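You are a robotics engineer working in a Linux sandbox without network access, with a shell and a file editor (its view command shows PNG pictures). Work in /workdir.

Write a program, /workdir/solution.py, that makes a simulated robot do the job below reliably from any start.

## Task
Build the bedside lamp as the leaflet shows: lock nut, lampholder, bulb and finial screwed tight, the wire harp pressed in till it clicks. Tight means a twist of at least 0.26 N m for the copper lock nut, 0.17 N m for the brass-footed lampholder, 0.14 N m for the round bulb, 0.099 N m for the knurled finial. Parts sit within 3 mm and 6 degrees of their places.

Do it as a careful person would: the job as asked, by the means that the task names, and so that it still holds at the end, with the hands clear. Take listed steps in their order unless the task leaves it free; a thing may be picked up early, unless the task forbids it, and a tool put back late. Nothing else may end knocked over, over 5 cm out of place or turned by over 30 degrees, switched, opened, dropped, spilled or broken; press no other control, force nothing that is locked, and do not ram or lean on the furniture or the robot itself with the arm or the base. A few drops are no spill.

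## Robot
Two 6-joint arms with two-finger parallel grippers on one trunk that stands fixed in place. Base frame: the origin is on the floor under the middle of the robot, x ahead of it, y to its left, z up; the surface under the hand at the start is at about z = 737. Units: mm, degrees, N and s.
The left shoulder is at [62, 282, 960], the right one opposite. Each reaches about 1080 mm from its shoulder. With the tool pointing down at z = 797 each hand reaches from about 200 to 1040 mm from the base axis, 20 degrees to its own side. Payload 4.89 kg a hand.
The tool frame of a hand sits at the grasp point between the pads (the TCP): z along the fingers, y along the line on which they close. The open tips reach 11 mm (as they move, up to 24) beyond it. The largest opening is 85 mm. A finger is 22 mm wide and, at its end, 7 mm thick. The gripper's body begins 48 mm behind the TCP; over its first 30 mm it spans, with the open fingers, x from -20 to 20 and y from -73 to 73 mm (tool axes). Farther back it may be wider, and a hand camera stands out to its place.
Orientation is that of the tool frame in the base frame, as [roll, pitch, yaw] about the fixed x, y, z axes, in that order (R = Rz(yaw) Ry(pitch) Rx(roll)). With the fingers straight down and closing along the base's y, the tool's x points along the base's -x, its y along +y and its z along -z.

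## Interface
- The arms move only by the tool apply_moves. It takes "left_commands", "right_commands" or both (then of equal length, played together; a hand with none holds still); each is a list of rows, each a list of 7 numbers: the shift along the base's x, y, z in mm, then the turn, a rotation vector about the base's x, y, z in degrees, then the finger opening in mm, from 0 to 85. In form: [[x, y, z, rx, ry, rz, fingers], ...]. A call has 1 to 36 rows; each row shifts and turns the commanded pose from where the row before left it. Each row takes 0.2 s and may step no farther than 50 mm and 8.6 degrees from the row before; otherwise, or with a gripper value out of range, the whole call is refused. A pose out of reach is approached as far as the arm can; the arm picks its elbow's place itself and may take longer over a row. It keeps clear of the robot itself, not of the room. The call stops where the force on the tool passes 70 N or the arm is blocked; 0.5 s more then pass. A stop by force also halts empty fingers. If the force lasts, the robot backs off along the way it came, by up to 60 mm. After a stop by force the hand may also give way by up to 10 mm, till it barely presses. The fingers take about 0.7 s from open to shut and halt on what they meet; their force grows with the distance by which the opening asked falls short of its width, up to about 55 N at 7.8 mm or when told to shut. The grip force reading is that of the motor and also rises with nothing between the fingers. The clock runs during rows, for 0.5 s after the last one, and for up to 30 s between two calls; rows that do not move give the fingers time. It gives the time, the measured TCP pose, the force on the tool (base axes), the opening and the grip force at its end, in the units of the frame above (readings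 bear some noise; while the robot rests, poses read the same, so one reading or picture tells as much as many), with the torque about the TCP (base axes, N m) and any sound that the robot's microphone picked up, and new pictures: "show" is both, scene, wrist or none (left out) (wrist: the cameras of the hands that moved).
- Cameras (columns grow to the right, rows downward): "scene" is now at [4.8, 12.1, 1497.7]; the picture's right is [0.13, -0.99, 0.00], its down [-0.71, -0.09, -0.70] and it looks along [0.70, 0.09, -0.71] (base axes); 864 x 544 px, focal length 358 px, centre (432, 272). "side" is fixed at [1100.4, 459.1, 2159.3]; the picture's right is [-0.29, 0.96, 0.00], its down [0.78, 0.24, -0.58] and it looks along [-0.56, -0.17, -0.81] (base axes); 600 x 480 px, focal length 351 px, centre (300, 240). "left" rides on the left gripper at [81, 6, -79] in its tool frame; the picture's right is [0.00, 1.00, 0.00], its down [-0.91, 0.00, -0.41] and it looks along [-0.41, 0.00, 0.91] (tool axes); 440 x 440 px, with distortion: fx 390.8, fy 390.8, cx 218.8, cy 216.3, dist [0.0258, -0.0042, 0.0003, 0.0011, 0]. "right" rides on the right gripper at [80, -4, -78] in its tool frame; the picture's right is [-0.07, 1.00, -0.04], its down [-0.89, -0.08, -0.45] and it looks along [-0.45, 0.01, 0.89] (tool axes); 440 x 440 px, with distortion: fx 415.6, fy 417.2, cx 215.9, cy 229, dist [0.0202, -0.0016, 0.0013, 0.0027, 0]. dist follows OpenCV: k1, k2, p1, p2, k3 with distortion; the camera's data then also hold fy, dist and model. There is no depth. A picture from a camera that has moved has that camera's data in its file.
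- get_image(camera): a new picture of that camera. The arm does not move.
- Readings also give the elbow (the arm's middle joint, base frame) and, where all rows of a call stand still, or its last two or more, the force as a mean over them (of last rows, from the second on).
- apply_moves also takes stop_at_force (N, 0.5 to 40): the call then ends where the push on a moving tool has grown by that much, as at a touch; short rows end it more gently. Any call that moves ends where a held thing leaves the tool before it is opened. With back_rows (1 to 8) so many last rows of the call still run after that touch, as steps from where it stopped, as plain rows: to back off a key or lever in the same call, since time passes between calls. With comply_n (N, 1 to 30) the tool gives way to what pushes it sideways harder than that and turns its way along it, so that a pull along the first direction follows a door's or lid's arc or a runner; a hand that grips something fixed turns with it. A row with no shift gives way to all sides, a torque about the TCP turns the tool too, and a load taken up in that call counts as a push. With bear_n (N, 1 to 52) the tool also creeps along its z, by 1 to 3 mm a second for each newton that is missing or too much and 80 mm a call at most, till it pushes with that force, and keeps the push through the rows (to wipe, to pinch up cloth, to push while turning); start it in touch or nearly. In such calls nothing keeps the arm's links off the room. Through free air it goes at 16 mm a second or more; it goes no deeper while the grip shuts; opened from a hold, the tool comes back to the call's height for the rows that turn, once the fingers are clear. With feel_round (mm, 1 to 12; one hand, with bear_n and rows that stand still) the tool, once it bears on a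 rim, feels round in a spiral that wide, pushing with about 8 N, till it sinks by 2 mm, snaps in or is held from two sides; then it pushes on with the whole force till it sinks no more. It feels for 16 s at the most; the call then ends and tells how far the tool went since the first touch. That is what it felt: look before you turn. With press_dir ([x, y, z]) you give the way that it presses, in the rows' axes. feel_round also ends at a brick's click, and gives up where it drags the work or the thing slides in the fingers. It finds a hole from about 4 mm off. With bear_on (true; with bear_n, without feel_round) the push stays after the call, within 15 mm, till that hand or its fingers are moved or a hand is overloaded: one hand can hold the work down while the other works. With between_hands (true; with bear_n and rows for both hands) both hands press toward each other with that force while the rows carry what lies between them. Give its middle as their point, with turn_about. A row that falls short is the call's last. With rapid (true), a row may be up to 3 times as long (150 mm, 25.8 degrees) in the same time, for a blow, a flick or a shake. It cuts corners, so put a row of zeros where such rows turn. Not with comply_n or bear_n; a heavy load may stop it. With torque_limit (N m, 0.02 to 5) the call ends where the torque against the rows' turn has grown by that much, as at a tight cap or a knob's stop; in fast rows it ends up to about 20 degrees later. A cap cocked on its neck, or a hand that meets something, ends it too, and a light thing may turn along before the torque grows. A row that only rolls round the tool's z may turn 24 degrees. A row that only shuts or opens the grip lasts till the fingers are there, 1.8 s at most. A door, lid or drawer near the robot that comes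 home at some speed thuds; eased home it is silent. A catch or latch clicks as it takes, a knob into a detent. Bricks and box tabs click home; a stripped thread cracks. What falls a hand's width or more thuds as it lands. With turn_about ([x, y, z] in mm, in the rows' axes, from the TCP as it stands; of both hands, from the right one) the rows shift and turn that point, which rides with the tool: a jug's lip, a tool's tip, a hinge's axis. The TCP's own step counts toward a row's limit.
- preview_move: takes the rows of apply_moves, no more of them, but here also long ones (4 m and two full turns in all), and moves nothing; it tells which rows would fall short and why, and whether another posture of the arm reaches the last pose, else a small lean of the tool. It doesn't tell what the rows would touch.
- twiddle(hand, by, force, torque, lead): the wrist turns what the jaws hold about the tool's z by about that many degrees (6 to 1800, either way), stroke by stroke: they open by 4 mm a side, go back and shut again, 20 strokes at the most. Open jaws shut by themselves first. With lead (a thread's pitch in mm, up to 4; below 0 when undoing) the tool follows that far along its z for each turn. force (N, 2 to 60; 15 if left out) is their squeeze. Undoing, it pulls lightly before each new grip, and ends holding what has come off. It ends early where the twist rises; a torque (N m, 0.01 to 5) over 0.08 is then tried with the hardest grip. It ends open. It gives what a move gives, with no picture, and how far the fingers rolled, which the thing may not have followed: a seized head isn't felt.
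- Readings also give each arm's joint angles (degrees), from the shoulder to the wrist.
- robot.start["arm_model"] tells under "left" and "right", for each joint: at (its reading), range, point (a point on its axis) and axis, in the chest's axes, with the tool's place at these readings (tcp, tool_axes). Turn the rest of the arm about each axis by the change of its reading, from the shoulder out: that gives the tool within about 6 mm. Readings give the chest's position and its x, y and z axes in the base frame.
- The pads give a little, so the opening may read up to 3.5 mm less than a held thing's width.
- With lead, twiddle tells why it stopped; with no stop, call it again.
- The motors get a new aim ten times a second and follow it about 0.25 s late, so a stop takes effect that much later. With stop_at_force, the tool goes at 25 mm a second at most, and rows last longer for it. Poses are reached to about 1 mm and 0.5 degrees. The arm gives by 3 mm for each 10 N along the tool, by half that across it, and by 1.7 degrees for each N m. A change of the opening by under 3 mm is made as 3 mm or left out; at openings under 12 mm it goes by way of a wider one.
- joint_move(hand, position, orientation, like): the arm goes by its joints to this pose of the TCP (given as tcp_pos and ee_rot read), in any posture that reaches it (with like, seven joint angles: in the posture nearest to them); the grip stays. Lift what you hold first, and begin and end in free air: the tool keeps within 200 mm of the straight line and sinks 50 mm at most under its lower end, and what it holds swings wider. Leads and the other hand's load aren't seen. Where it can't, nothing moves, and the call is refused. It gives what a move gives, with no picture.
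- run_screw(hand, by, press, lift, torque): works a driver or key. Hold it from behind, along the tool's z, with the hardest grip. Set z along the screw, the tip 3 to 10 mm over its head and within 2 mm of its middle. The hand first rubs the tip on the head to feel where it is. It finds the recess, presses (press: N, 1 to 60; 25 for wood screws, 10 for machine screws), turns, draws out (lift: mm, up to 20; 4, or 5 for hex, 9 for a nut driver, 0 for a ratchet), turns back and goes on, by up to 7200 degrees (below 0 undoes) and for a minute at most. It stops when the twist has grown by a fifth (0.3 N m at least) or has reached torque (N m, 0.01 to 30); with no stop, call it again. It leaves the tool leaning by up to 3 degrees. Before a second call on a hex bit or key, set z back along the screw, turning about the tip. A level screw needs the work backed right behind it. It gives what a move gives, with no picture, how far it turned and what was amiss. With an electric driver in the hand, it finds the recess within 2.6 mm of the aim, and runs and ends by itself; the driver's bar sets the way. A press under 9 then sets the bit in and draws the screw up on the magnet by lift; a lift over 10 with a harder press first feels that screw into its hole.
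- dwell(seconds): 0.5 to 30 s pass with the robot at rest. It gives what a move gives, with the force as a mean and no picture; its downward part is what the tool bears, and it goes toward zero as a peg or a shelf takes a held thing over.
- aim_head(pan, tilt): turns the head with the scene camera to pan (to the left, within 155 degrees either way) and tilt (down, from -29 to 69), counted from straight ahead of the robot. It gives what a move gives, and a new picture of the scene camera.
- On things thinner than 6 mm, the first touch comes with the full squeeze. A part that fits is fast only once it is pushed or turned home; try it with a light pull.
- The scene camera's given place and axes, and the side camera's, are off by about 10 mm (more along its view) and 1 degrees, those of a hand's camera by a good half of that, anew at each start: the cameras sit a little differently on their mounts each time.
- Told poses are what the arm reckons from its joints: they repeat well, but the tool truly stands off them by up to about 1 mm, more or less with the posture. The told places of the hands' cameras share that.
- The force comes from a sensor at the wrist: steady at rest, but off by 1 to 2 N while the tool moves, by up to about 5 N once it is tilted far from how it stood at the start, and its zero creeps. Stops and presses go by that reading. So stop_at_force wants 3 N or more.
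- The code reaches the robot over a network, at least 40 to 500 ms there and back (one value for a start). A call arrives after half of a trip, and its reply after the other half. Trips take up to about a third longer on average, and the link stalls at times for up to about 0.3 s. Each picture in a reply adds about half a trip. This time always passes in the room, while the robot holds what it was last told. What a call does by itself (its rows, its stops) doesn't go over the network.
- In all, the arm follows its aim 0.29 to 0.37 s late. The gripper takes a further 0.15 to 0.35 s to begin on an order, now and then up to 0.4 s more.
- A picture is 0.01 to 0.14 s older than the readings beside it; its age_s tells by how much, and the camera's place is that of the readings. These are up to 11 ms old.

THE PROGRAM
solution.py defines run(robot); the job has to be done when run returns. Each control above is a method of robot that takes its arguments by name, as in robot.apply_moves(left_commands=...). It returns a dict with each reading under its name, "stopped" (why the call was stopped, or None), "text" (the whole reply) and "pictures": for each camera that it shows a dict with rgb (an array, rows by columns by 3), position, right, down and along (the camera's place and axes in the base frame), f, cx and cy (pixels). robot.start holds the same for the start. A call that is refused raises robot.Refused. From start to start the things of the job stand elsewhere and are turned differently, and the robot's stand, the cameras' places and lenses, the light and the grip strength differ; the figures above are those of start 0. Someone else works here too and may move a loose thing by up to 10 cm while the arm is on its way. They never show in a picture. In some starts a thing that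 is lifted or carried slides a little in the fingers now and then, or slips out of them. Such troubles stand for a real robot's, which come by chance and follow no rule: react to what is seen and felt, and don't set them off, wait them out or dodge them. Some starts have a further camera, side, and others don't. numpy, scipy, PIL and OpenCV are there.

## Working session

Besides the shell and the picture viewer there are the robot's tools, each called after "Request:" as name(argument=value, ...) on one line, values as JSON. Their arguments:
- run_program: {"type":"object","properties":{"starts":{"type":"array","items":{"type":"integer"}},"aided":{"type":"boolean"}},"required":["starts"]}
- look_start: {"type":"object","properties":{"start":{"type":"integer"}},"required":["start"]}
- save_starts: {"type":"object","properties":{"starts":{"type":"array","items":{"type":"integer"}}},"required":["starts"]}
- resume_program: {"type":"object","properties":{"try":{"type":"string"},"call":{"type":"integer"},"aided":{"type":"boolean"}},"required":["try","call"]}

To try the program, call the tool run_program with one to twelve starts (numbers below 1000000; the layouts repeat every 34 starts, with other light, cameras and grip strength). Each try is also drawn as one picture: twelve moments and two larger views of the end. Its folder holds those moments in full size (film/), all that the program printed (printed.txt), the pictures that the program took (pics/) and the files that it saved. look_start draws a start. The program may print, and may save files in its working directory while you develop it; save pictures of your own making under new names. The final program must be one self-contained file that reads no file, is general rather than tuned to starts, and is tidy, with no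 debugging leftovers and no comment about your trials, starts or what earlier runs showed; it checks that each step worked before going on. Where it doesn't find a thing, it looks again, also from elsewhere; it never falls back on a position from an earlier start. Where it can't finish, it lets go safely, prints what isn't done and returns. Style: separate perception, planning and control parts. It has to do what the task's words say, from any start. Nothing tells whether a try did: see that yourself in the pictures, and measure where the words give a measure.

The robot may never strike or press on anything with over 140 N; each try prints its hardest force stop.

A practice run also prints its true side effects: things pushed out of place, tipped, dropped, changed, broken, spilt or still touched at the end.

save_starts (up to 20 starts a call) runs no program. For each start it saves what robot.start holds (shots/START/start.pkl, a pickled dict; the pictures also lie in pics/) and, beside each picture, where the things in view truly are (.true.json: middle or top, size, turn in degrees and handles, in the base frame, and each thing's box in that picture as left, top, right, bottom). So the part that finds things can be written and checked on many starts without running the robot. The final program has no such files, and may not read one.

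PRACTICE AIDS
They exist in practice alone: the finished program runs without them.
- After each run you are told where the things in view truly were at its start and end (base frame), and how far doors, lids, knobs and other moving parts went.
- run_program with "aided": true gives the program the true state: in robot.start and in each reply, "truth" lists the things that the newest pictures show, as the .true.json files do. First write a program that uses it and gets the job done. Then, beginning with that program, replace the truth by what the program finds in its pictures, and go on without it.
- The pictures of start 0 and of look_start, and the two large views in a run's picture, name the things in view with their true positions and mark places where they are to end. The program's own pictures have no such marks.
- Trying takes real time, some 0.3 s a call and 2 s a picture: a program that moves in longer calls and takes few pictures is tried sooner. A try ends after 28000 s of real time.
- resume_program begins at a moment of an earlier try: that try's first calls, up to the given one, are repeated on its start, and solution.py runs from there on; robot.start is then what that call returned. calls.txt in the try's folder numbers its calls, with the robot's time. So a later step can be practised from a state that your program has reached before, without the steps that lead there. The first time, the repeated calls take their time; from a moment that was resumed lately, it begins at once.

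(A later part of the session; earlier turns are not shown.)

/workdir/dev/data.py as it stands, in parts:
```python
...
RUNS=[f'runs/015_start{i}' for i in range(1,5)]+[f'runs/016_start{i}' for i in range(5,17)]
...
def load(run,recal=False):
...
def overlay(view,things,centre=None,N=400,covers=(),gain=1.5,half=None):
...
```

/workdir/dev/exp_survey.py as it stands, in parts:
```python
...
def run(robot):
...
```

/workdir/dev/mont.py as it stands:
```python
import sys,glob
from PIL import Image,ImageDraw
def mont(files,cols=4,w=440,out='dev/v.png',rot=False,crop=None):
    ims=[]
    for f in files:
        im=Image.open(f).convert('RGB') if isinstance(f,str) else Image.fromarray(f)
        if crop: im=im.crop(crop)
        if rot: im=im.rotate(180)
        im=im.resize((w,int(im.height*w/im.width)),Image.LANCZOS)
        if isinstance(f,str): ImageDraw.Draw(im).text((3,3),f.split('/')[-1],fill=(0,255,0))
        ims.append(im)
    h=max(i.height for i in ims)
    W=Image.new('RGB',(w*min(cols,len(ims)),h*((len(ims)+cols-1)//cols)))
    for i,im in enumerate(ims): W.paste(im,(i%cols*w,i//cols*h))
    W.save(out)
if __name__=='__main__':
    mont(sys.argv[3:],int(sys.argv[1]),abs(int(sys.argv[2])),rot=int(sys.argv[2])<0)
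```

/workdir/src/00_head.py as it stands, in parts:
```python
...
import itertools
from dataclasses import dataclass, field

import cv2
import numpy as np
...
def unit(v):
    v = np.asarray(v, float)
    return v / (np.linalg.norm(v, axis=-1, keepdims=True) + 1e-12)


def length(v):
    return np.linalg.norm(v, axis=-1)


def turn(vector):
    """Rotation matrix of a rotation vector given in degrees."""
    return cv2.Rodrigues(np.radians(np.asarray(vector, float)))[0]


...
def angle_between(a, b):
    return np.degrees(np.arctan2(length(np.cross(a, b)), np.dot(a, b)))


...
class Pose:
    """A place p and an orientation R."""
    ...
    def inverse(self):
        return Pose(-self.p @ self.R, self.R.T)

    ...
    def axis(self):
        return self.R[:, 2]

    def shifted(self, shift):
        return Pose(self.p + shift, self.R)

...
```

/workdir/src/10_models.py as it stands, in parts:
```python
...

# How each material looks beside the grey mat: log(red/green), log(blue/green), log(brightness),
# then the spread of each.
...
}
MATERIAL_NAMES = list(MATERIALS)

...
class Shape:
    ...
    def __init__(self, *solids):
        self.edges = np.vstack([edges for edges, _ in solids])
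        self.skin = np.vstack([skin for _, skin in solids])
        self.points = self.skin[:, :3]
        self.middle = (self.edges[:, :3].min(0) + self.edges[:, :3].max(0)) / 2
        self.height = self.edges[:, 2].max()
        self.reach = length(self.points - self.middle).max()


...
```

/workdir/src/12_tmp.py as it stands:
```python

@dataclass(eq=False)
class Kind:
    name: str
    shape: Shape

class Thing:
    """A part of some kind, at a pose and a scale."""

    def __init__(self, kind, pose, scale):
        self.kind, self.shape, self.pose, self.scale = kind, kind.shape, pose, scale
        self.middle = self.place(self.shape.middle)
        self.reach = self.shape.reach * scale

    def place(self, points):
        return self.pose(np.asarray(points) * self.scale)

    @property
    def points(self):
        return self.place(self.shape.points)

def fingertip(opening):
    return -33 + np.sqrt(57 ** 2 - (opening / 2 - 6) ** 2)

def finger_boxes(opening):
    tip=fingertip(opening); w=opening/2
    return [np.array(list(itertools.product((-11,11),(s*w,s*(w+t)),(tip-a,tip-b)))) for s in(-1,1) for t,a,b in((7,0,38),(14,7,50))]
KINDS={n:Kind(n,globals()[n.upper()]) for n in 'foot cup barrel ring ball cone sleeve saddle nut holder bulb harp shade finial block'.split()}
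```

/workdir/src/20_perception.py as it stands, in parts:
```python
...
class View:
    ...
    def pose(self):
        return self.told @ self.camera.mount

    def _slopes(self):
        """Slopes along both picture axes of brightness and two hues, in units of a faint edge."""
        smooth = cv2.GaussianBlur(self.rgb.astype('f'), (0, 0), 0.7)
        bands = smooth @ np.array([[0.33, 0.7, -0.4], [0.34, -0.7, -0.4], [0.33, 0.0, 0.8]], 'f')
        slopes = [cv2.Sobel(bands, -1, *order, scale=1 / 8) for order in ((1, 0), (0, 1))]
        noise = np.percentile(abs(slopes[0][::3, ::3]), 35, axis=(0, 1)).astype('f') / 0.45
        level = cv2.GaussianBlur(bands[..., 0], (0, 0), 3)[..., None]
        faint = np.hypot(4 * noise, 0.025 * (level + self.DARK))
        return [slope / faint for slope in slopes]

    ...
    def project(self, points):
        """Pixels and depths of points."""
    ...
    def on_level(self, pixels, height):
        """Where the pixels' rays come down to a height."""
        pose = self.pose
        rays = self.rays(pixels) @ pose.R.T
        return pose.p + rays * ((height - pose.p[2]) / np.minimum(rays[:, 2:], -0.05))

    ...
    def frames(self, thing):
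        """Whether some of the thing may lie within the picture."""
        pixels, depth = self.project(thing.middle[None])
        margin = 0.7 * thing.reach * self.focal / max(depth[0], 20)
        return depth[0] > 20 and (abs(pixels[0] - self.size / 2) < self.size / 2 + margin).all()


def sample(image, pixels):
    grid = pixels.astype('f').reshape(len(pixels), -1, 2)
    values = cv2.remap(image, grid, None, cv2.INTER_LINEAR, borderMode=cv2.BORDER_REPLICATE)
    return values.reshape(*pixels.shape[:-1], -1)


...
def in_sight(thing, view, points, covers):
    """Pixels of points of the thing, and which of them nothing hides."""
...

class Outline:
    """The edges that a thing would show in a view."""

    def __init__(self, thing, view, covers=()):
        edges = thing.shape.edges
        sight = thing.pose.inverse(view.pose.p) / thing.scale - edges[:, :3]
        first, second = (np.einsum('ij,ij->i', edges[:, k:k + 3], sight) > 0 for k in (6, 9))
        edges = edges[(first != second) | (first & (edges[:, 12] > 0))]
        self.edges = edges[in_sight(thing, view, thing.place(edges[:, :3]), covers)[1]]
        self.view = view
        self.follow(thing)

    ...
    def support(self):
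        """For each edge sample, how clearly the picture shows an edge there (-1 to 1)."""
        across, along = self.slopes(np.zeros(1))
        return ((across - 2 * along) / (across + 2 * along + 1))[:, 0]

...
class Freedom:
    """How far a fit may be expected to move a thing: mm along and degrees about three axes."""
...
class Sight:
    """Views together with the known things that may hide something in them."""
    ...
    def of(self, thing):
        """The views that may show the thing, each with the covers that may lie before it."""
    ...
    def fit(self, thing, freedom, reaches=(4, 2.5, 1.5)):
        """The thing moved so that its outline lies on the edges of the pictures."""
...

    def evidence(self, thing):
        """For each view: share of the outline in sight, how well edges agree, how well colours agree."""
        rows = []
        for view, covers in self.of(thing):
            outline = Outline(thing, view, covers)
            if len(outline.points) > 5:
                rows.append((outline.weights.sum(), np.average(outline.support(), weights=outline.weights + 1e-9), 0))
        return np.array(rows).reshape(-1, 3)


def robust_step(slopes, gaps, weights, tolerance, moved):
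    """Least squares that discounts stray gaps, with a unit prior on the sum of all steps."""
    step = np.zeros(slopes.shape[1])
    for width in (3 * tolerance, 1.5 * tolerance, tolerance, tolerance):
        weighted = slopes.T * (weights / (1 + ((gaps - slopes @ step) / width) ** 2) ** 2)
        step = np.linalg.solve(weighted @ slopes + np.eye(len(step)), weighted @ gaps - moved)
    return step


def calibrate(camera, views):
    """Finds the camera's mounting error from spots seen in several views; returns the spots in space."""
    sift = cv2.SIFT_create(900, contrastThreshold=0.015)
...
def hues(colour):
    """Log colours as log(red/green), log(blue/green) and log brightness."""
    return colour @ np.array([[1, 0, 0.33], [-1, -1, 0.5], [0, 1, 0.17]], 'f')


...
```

```bash
cd /workdir && python3 - <<'E'
s=open('src/10_models.py').read()
a=s.index("# How each material");b=s.index("MATERIAL_NAMES")
s=s[:a]+'''# How each material looks beside the grey mat: log(red / green), log(blue / green), log(brightness).
MATERIALS = {
    'brass': (0.18, -0.56, -0.2), 'maple': (0.12, -0.28, 0.05), 'walnut': (0.24, -0.18, -0.7),
    'copper': (0.42, -0.31, -0.25), 'teal': (-0.52, 0.08, -0.55), 'linen': (0.04, -0.1, -0.2),
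    'beech': (0.2, -0.28, -0.05), 'white': (0.0, 0.01, 0.5), 'steel': (0.0, -0.01, 0.15),
    'black': (-0.01, 0.04, -0.95),
}
'''+s[b:].replace("MATERIAL_NAMES = list(MATERIALS)","MATERIAL_NAMES = [*MATERIALS, 'hole']")
open('src/10_models.py','w').write(s)
s=open('src/12_tmp.py').read()
s=s.replace("    shape: Shape\n","""    shape: Shape
    rests: tuple=(0,)
    period: float=0
    rolls: bool=False
    grip: float=0
""").replace("\ndef fingertip",'''
    def at(self, pose):
        return Thing(self.kind, pose, self.scale)

    def resting(self, spot):
        """The thing with its middle over the spot and its lowest point at the spot's height."""
        low = self.place(self.shape.edges[:, :3])[:, 2].min()
        return self.at(self.pose.shifted(spot - np.r_[self.middle[:2], low]))

def fingertip''')+'''
for n,r in dict(holder=(90,),bulb=(71,105),finial=(100,)).items(): KINDS[n].rests=r
for n,r in dict(saddle=180,block=180,harp=180,shade=120).items(): KINDS[n].period=r
KINDS['bulb'].rolls=True
for k in KINDS.values(): k.grip=k.shape.middle[2]
KINDS['bulb'].grip=47.8
'''
open('src/12_tmp.py','w').write(s)
s=open('src/20_perception.py').read()
a=s.index("    def evidence(self");b=s.index("def robust_step")
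s=s[:a]+'''    def evidence(self, thing):
        """For each view: how much of the thing is in sight, how well edges agree, how well colours agree."""
        rows = []
        for view, covers in self.of(thing):
            outline = Outline(thing, view, covers)
            points, areas, paints = facing_skin(thing, view)
            pixels, seen = in_sight(thing, view, points, covers)
            if len(outline.points) > 5 and seen.sum() > 3:
                colours = agreement(hues(sample(view.colour, pixels[seen]) - view.camera.grey), paints[seen])
                rows.append(((areas[seen].sum() / areas.sum()) ** 2,
                             np.average(outline.support(), weights=outline.weights + 1e-9),
                             np.average(colours, weights=areas[seen])))
        return np.array(rows).reshape(-1, 3)

    def score(self, thing):
        """How sure it is that the thing is there, from 0 to about 0.7."""
        shares, edges, colours = self.evidence(thing).T
        return (shares * np.maximum(edges, 0) * colours).sum() / (shares.sum() + 0.15)


'''+s[b:]
s=s.replace('''        edges = thing.shape.edges
        sight = thing.pose.inverse(view.pose.p) / thing.scale - edges[:, :3]
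        first, second = (np.einsum('ij,ij->i', edges[:, k:k + 3], sight) > 0 for k in (6, 9))
        edges = edges[(first != second) | (first & (edges[:, 12] > 0))]
''','''        edges = facing_edges(thing, view)
''')
s=s.replace('''class Outline:''','''def facing_edges(thing, view):
    """The edge samples of the thing's shape that are its contour, or creases turned to the camera."""
    edges = thing.shape.edges
    sight = thing.pose.inverse(view.pose.p) / thing.scale - edges[:, :3]
    first, second = (np.einsum('ij,ij->i', edges[:, k:k + 3], sight) > 0 for k in (6, 9))
    return edges[(first != second) | (first & (edges[:, 12] > 0))]


def facing_skin(thing, view):
    """Spots on the thing that are turned to the camera, their apparent sizes and their materials."""
    spots = thing.shape.spots
    points = thing.place(spots[:, :3])
    facing = (unit(spots[:, 3:6]) @ thing.pose.R.T * unit(view.pose.p - points)).sum(1)
    return points[facing > 0.3], facing[facing > 0.3], spots[facing > 0.3, 6].astype(int)


class Outline:''')
s+='''

def agreement(seen, paints):
    """How well hues agree with materials, from 0 to 1. Gloss and shade change a tint's strength most."""
    wanted = np.array(list(MATERIALS.values()), 'f')[paints]
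    off = seen - wanted
    strength = length(wanted[..., :2])
    paler = (off[..., :2] * wanted[..., :2]).sum(-1) / strength
    other = (off[..., :2] ** 2).sum(-1) - paler ** 2
    distance = paler ** 2 / (0.045 ** 2 + (0.3 * strength) ** 2) + other / (0.03 + 0.05 * strength) ** 2
    return np.exp(-(distance + (off[..., 2] / 0.45) ** 2) / 8)


def resting_axes(kind, tilts):
    """The orientations to try for a kind that rests at these tilts."""
    for tilt in tilts:
        period = (kind.period or 1) if tilt in (0, 180) else 360
        step = np.clip(450 / kind.shape.reach, 6, 30) * (2 if kind.rolls else 1)
        for yaw in np.arange(0, period, step):
            yield turn(Z * yaw) @ turn(X * tilt)


def evenly(weights, count):
    """Indices of so many samples, spread by their weights."""
    return np.searchsorted(np.cumsum(weights), (np.arange(count) + 0.5) / count * weights.sum())


class Scanner:
    """Slides the look that a resting thing would have over one view, tile by tile, at half size."""

    TILE, PAD, DIRECTIONS = 44, 110, 12

    def __init__(self, view):
        self.view = view
        su, sv = view.slopes
        tensor = np.dstack([(su * su - sv * sv).sum(2), (2 * su * sv).sum(2), (su * su + sv * sv).sum(2) + 1])
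        tensor = cv2.GaussianBlur(tensor, (0, 0), 1.0)[::2, ::2]
        clear = view.clear[::2, ::2]
        angles = np.arange(self.DIRECTIONS) * 2 * np.pi / self.DIRECTIONS
        maps = [np.maximum((tensor[..., 0] * np.cos(a) + tensor[..., 1] * np.sin(a)) / tensor[..., 2], -0.3)
                for a in angles]
        seen = hues(view.colour[::2, ::2] - view.camera.grey)
        maps += [agreement(seen, paint) for paint in range(len(MATERIALS))]
        self.maps = np.array(maps, 'f') * clear
        self.busy = cv2.dilate(cv2.blur(self.maps[:self.DIRECTIONS].max(0), (7, 7)), np.ones((5, 5)))
        padded = np.pad(self.maps, ((0, 0), (self.PAD,) * 2, (self.PAD,) * 2))
        self.windows = np.lib.stride_tricks.sliding_window_view(padded, (self.TILE,) * 2, (1, 2))

    def tiles(self, kind):
        """Corners of the tiles that hold both edges and the kind's main colour."""
        paint = np.bincount(kind.shape.spots[:, 6].astype(int)).argmax()
        hope = cv2.blur(self.maps[self.DIRECTIONS + paint], (5, 5)) * self.busy
        return [np.array([u, v]) for v in range(0, hope.shape[0], self.TILE) for u in range(0, hope.shape[1], self.TILE)
                if hope[v:v + self.TILE, u:u + self.TILE].max() > 0.15]

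    def guesses(self, kind, scale, table, tilts, wanted):
        """The best match, with its merit, in each tile that shows a wanted part of the table."""
        view, found = self.view, []
        things = [Thing(kind, Pose(R=R), scale).resting(Z * table) for R in resting_axes(kind, tilts)]
        for corner in self.tiles(kind):
            spot = view.on_level(2 * corner + self.TILE, things[0].middle[2])[0] * [1, 1, 0]
            if wanted(spot, 70):
                found.append(max((self.match(thing.at(thing.pose.shifted(spot)), corner) for thing in things),
                                 key=lambda match: match[0]))
        return [(merit, thing) for merit, thing in found if merit > 0.03 and wanted(thing.middle, 0)]

    def match(self, thing, corner):
        view = self.view
        edges = facing_edges(thing, view)
        sight = unit(thing.pose.inverse(view.pose.p))
        edges = edges[evenly(length(edges[:, 3:6] - np.outer(edges[:, 3:6] @ sight, sight)), 64)]
        points, areas, paints = facing_skin(thing, view)
        chosen = evenly(areas, 20)
        ends = thing.place(np.vstack([edges[:, :3], edges[:, :3] + edges[:, 3:6]]))
        pixels = view.project(np.vstack([ends, points[chosen]]))[0]
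        along = pixels[64:128] - pixels[:64]
        layers = np.round(np.arctan2(-along[:, 0], along[:, 1]) / np.pi * self.DIRECTIONS).astype(int) % self.DIRECTIONS
        u, v = np.clip(np.round(pixels / 2).astype(int) - self.TILE // 2 + self.PAD, 0, min(self.windows.shape[1:3]) - 1).T
        merit = (self.windows[layers, v[:64], u[:64]].mean(0)
                 * self.windows[self.DIRECTIONS + paints[chosen], v[128:], u[128:]].mean(0))
        slide = 2 * (np.array(np.unravel_index(merit.argmax(), merit.shape))[::-1] - self.TILE // 2)
        anchor = np.median(ends, axis=0)
        shift = view.on_level(view.project(anchor[None])[0] + slide, anchor[2])[0] - anchor
        return merit.max(), thing.at(thing.pose.shifted(shift))


def resting_freedom(thing):
    """The ways in which a thing that rests on the table can be placed."""
    lying = abs(thing.pose.axis[2]) < 0.95
    tilt = (20 if thing.kind.rolls else 1.5) if lying else 0
    return Freedom((6, 6, 4 if thing.kind.rolls else 0.5), (tilt, tilt, 15 if lying or thing.kind.period else 0),
                   pivot=thing.place(Z * thing.kind.grip))


def search(sight, kind, scale, table, tilts, wanted, freedom=None, keep=5):
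    """Places where a thing of this kind may rest, the likeliest first, each with its score."""
    guesses = [guess for view in sight.views if view.pose.axis[2] < -0.75
               for guess in view.scanner.guesses(kind, scale, table, tilts, wanted)]
    tried, found = [], []
    for _, thing in sorted(guesses, key=lambda guess: -guess[0]):
        near = [other for other in tried if length(other.middle - thing.middle) < 0.8 * thing.reach]
        alike = [other for other in near if angle_between(other.pose.axis, thing.pose.axis) < 35]
        if len(alike) < 2 and len(near) < 4 and not any(overlap(thing, other) for other in sight.others):
            keep -= not near
            if keep < 0:
                break
            tried.append(thing)
            fitted = sight.fit(thing, freedom or resting_freedom(thing), (9, 5, 2.5, 1.5) if freedom else (4, 2.5, 1.5))
            found.append((sight.score(fitted), fitted))
    return sorted(found, key=lambda entry: -entry[0])


def overlap(a, b):
    """Whether the two things would stand in each other."""
    if length(a.middle - b.middle) > a.reach + b.reach:
        return False
    small, large = sorted((a, b), key=lambda thing: thing.reach)
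    plan = cv2.convexHull(large.points[:, :2].astype('f'))
    return cv2.pointPolygonTest(plan, tuple(small.middle[:2]), True) > (12 if large.kind.rolls else -2)
'''
s=s.replace('''    def _slopes(self):''','''    @cached_property
    def scanner(self):
        return Scanner(self)

    def _slopes(self):''')
open('src/20_perception.py','w').write(s)
s=open('src/10_models.py').read()
s=s.replace('''        self.skin = np.vstack([skin for _, skin in solids])
        self.points = self.skin[:, :3]
''','''        skin = np.vstack([skin for _, skin in solids])
        self.points = skin[:, :3]
        outside = length(skin[:, 3:6]) * (skin[:, 6] < len(MATERIALS))
        self.spots = skin[np.sort(np.random.default_rng(0).choice(len(skin), 400, p=outside / outside.sum()))]
''')
open('src/10_models.py','w').write(s)
s=open('src/00_head.py').read()
s=s.replace("from dataclasses import dataclass, field\n","from dataclasses import dataclass, field\nfrom functools import cached_property\n")
open('src/00_head.py','w').write(s)
E
cat > dev/t4.py <<'E'
from data import *
from multiprocessing import Pool
cv2.setNumThreads(1)
def one(run):
    V,T,cams=load(run);G=[Thing(KINDS[n],Pose(p,R),s) for n,p,R,s in pickle.load(open(run+'/gt.pkl','rb'))]
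    foot=[g for g in G if g.kind.name=='foot'][0];out=f'{run[14:]:2}';t0=time.time()
    for n,k in KINDS.items():
        if n=='harp':continue
        F=search(Sight(V),k,foot.scale,foot.pose.p[2],k.rests,lambda p,m:520-m<p[0]<1120+m and -420-m<p[1]<600+m)
        gs=[g for g in G if g.kind is k];ok=lambda t,g:length(t.middle-g.middle)<4 and angle_between(t.pose.axis,g.pose.axis)<15
        good=min(max([s for s,t in F if ok(t,g)],default=0) for g in gs);bad=max([s for s,t in F if not any(ok(t,g) for g in gs)],default=0)
        out+=f" {n[:4]} {good*100:2.0f}/{bad*100:2.0f}{'!' if good<bad*1.2 else ' '}"
    return out+f' {time.time()-t0:.0f}s'
print('\n'.join(Pool(2).map(one,RUNS)))
E
export OMP_NUM_THREADS=1 OPENBLAS_NUM_THREADS=1; time python3 dev/t4.py
```

```text
1  foot 52/ 4  cup 56/18  barr 67/14  ring 54/ 6  ball 48/ 5  cone 65/ 4  slee 33/23  sadd 45/13  nut 67/16  hold 55/14  bulb 66/59! shad 59/ 2  fini 32/10  bloc 72/20  30s
2  foot 42/ 6  cup 54/24  barr 48/16  ring 58/ 7  ball 32/13  cone 41/ 5  slee 37/ 7  sadd  0/17! nut 68/12  hold 38/11  bulb 43/35  shad 48/ 2  fini  0/ 7! bloc 63/23  30s
3  foot 45/ 5  cup 65/10  barr 51/15  ring 59/15  ball 56/ 3  cone 46/ 8  slee 50/ 8  sadd 50/14  nut 80/12  hold 50/12  bulb 51/44! shad 47/ 2  fini 28/16  bloc 67/25  29s
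4  foot 52/ 3  cup 74/21  barr 75/ 9  ring 60/ 8  ball 55/ 4  cone 32/ 6  slee 46/ 8  sadd 37/11  nut 45/ 8  hold 56/15  bulb 58/50! shad 60/ 4  fini 34/ 5  bloc 65/28  29s
5  foot 47/ 2  cup 69/18  barr 69/13  ring 64/ 6  ball 48/ 1  cone 54/ 7  slee 36/ 3  sadd 43/ 8  nut 34/ 6  hold 53/27  bulb 51/43! shad 44/ 2  fini 26/ 8  bloc 51/21  28s
6  foot 45/ 2  cup 68/22  barr 51/16  ring 41/ 8  ball 50/ 3  cone 52/ 5  slee 35/11  sadd 42/10  nut 73/11  hold 27/ 6  bulb 22/28! shad 42/ 2  fini  0/ 4! bloc 59/30  28s
7  foot 60/13  cup 65/21  barr 74/13  ring 66/18  ball 34/ 4  cone 53/ 7  slee 51/ 2  sadd  0/12! nut 78/14  hold  0/13! bulb 51/48! shad 50/ 2  fini 28/ 9  bloc 68/39  30s
8  foot 52/ 3  cup 70/15  barr 52/15  ring 61/ 6  ball 55/ 5  cone 59/ 7  slee 36/14  sadd 38/13  nut 44/13  hold 48/13  bulb 42/36! shad 58/ 2  fini  0/11! bloc 71/11  33s
9  foot 43/ 5  cup 70/14  barr 62/16  ring 35/ 5  ball 50/ 3  cone 47/ 5  slee 39/ 4  sadd  0/13! nut 74/11  hold 51/12  bulb 45/39! shad 57/ 2  fini 25/11  bloc 67/30  30s
10 foot 60/ 4  cup 69/28  barr 60/17  ring 66/ 8  ball 55/ 6  cone 54/ 6  slee 56/23  sadd 44/15  nut 68/ 7  hold 59/16  bulb 61/52! shad 57/ 3  fini 23/13  bloc 58/21  33s
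11 foot 45/ 2  cup 69/18  barr 66/10  ring 44/ 8  ball 41/ 1  cone 37/ 5  slee 33/15  sadd 32/11  nut 62/ 6  hold 27/14  bulb 30/30! shad 43/ 2  fini 23/ 8  bloc 65/41  27s
12 foot 46/ 8  cup 61/21  barr 51/11  ring 44/14  ball 51/ 3  cone 42/ 4  slee 51/15  sadd 39/ 9  nut 53/ 8  hold 40/14  bulb  0/40! shad 59/ 1  fini 20/10  bloc 63/29  29s
13 foot 53/ 5  cup 70/18  barr 61/12  ring 57/13  ball 49/ 3  cone 40/ 3  slee 52/ 8  sadd 17/14  nut 44/12  hold 61/41  bulb 48/43! shad 44/ 2  fini 28/ 8  bloc 71/19  28s
14 foot 47/ 4  cup 25/18  barr 65/16  ring 61/11  ball 57/ 1  cone 50/ 4  slee 41/15  sadd 37/12  nut 77/10  hold 58/ 7  bulb  0/45! shad 52/ 2  fini 26/12  bloc 66/35  30s
15 foot 39/ 2  cup 48/18  barr 59/14  ring 44/ 8  ball 52/ 4  cone 40/ 3  slee 29/12  sadd 37/10  nut 67/18  hold 53/10  bulb 47/40! shad 50/ 2  fini 25/ 4  bloc 46/30  30s
16 foot 50/ 6  cup 68/10  barr 34/15  ring 74/29  ball 53/ 4  cone 56/20  slee 45/12  sadd 36/15  nut 47/ 7  hold 51/16  bulb 50/48! shad 52/ 2  fini 33/22  bloc 53/40  27s
real	3m58.312s
user	7m48.697s
sys	0m1.853s
```

```bash
cd /workdir && cat > dev/t5.py <<'E'
from data import *
ims=[]
for a in sys.argv[1:]:
    i,n=a.split(':');run=RUNS[int(i)-1]
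    V,T,cams=load(run);G=[Thing(KINDS[n],Pose(p,R),s) for n,p,R,s in pickle.load(open(run+'/gt.pkl','rb'))]
    foot=[g for g in G if g.kind.name=='foot'][0];k=KINDS[n];g=[g for g in G if g.kind is k][0];S=Sight(V)
    F=search(S,k,foot.scale,foot.pose.p[2],k.rests,lambda p,m:520-m<p[0]<1120+m and -420-m<p[1]<600+m)
    print(a,'gt',round(S.score(g),2),[(round(float(s),2),int(length(t.middle-g.middle)),int(angle_between(t.pose.axis,g.pose.axis))) for s,t in F[:5]])
    Gs=sorted([(round(float(m),2),int(length(t.middle-g.middle))) for v in V if v.pose.axis[2]<-.75 for m,t in v.scanner.guesses(k,foot.scale,foot.pose.p[2],k.rests,lambda p,m:520-m<p[0]<1120+m and -420-m<p[1]<600+m)])[::-1]
    print('   ',Gs[:6],[(j,x) for j,x in enumerate(Gs) if x[1]<10][:3])
    vs=sorted([v for v in V if v.frames(g)],key=lambda v:-Outline(g,v).weights.sum())
    ims+=[overlay(vs[0],[g],N=300,half=g.reach*1.6),overlay(vs[1],[min((t for s,t in F),key=lambda t:length(t.middle-g.middle)//30)],centre=g.middle,N=300,half=g.reach*1.6)]
mont(ims,6,300)
E
python3 dev/t5.py 2:saddle 7:saddle 2:finial 6:finial 8:finial 7:holder 6:bulb 12:bulb 14:bulb
```

```text
2:saddle gt 0.15 [(0.17, 487, 0), (0.14, 89, 0), (0.13, 114, 0), (0.13, 217, 0), (0.12, 138, 0)]
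    [(0.31, 116), (0.3, 486), (0.3, 135), (0.29, 134), (0.28, 91), (0.27, 235)] [(38, (0.21, 2)), (58, (0.19, 2))]
7:saddle gt 0.14 [(0.12, 437, 0), (0.12, 350, 0), (0.11, 210, 0), (0.07, 307, 0), (0.02, 356, 0)]
    [(0.29, 436), (0.29, 358), (0.28, 349), (0.28, 309), (0.27, 392), (0.27, 381)] [(22, (0.25, 3)), (34, (0.23, 0)), (66, (0.19, 1))]
2:finial gt 0.16 [(0.07, 348, 2), (0.05, 190, 5), (0.02, 342, 25), (0.02, 536, 60), (0.01, 184, 32)]
    [(0.31, 570), (0.31, 542), (0.31, 342), (0.31, 191), (0.3, 538), (0.3, 349)] [(41, (0.21, 0)), (57, (0.19, 0)), (65, (0.18, 4))]
6:finial gt 0.21 [(0.04, 95, 146), (0.04, 104, 20), (0.03, 145, 87), (0.02, 364, 43), (0.01, 262, 73)]
    [(0.33, 146), (0.3, 95), (0.29, 141), (0.28, 361), (0.28, 252), (0.28, 102)] [(12, (0.26, 0)), (22, (0.25, 1)), (23, (0.25, 1))]
8:finial gt 0.15 [(0.11, 179, 127), (0.06, 589, 39), (0.04, 569, 75), (0.02, 703, 159), (0.02, 612, 128)]
    [(0.37, 178), (0.36, 179), (0.35, 702), (0.35, 614), (0.35, 589), (0.34, 620)] [(35, (0.27, 1)), (39, (0.26, 2)), (40, (0.26, 1))]
7:holder gt 0.26 [(0.13, 535, 35), (0.11, 541, 7), (0.05, 362, 51), (0.04, 434, 45), (0.04, 493, 32)]
    [(0.4, 433), (0.36, 363), (0.35, 541), (0.35, 535), (0.35, 492), (0.34, 560)] [(85, (0.22, 7)), (86, (0.22, 1))]
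6:bulb gt 0.23 [(0.28, 16, 88), (0.28, 16, 88), (0.24, 21, 130), (0.22, 0, 1), (0.09, 173, 126)]
    [(0.42, 15), (0.41, 14), (0.38, 18), (0.38, 1), (0.35, 190), (0.35, 53)] [(3, (0.38, 1)), (138, (0.16, 3))]
12:bulb gt 0.31 [(0.4, 15, 86), (0.39, 14, 80), (0.35, 7, 43), (0.31, 22, 164), (0.07, 138, 136)]
    [(0.58, 13), (0.57, 16), (0.56, 8), (0.54, 23), (0.46, 19), (0.4, 138)] [(2, (0.56, 8))]
14:bulb gt 0.52 [(0.45, 4, 21), (0.45, 4, 20), (0.43, 10, 48), (0.42, 5, 27), (0.29, 23, 139)]
    [(0.62, 10), (0.6, 10), (0.58, 8), (0.55, 13), (0.52, 14), (0.5, 9)] [(2, (0.58, 8)), (5, (0.5, 9))]
```

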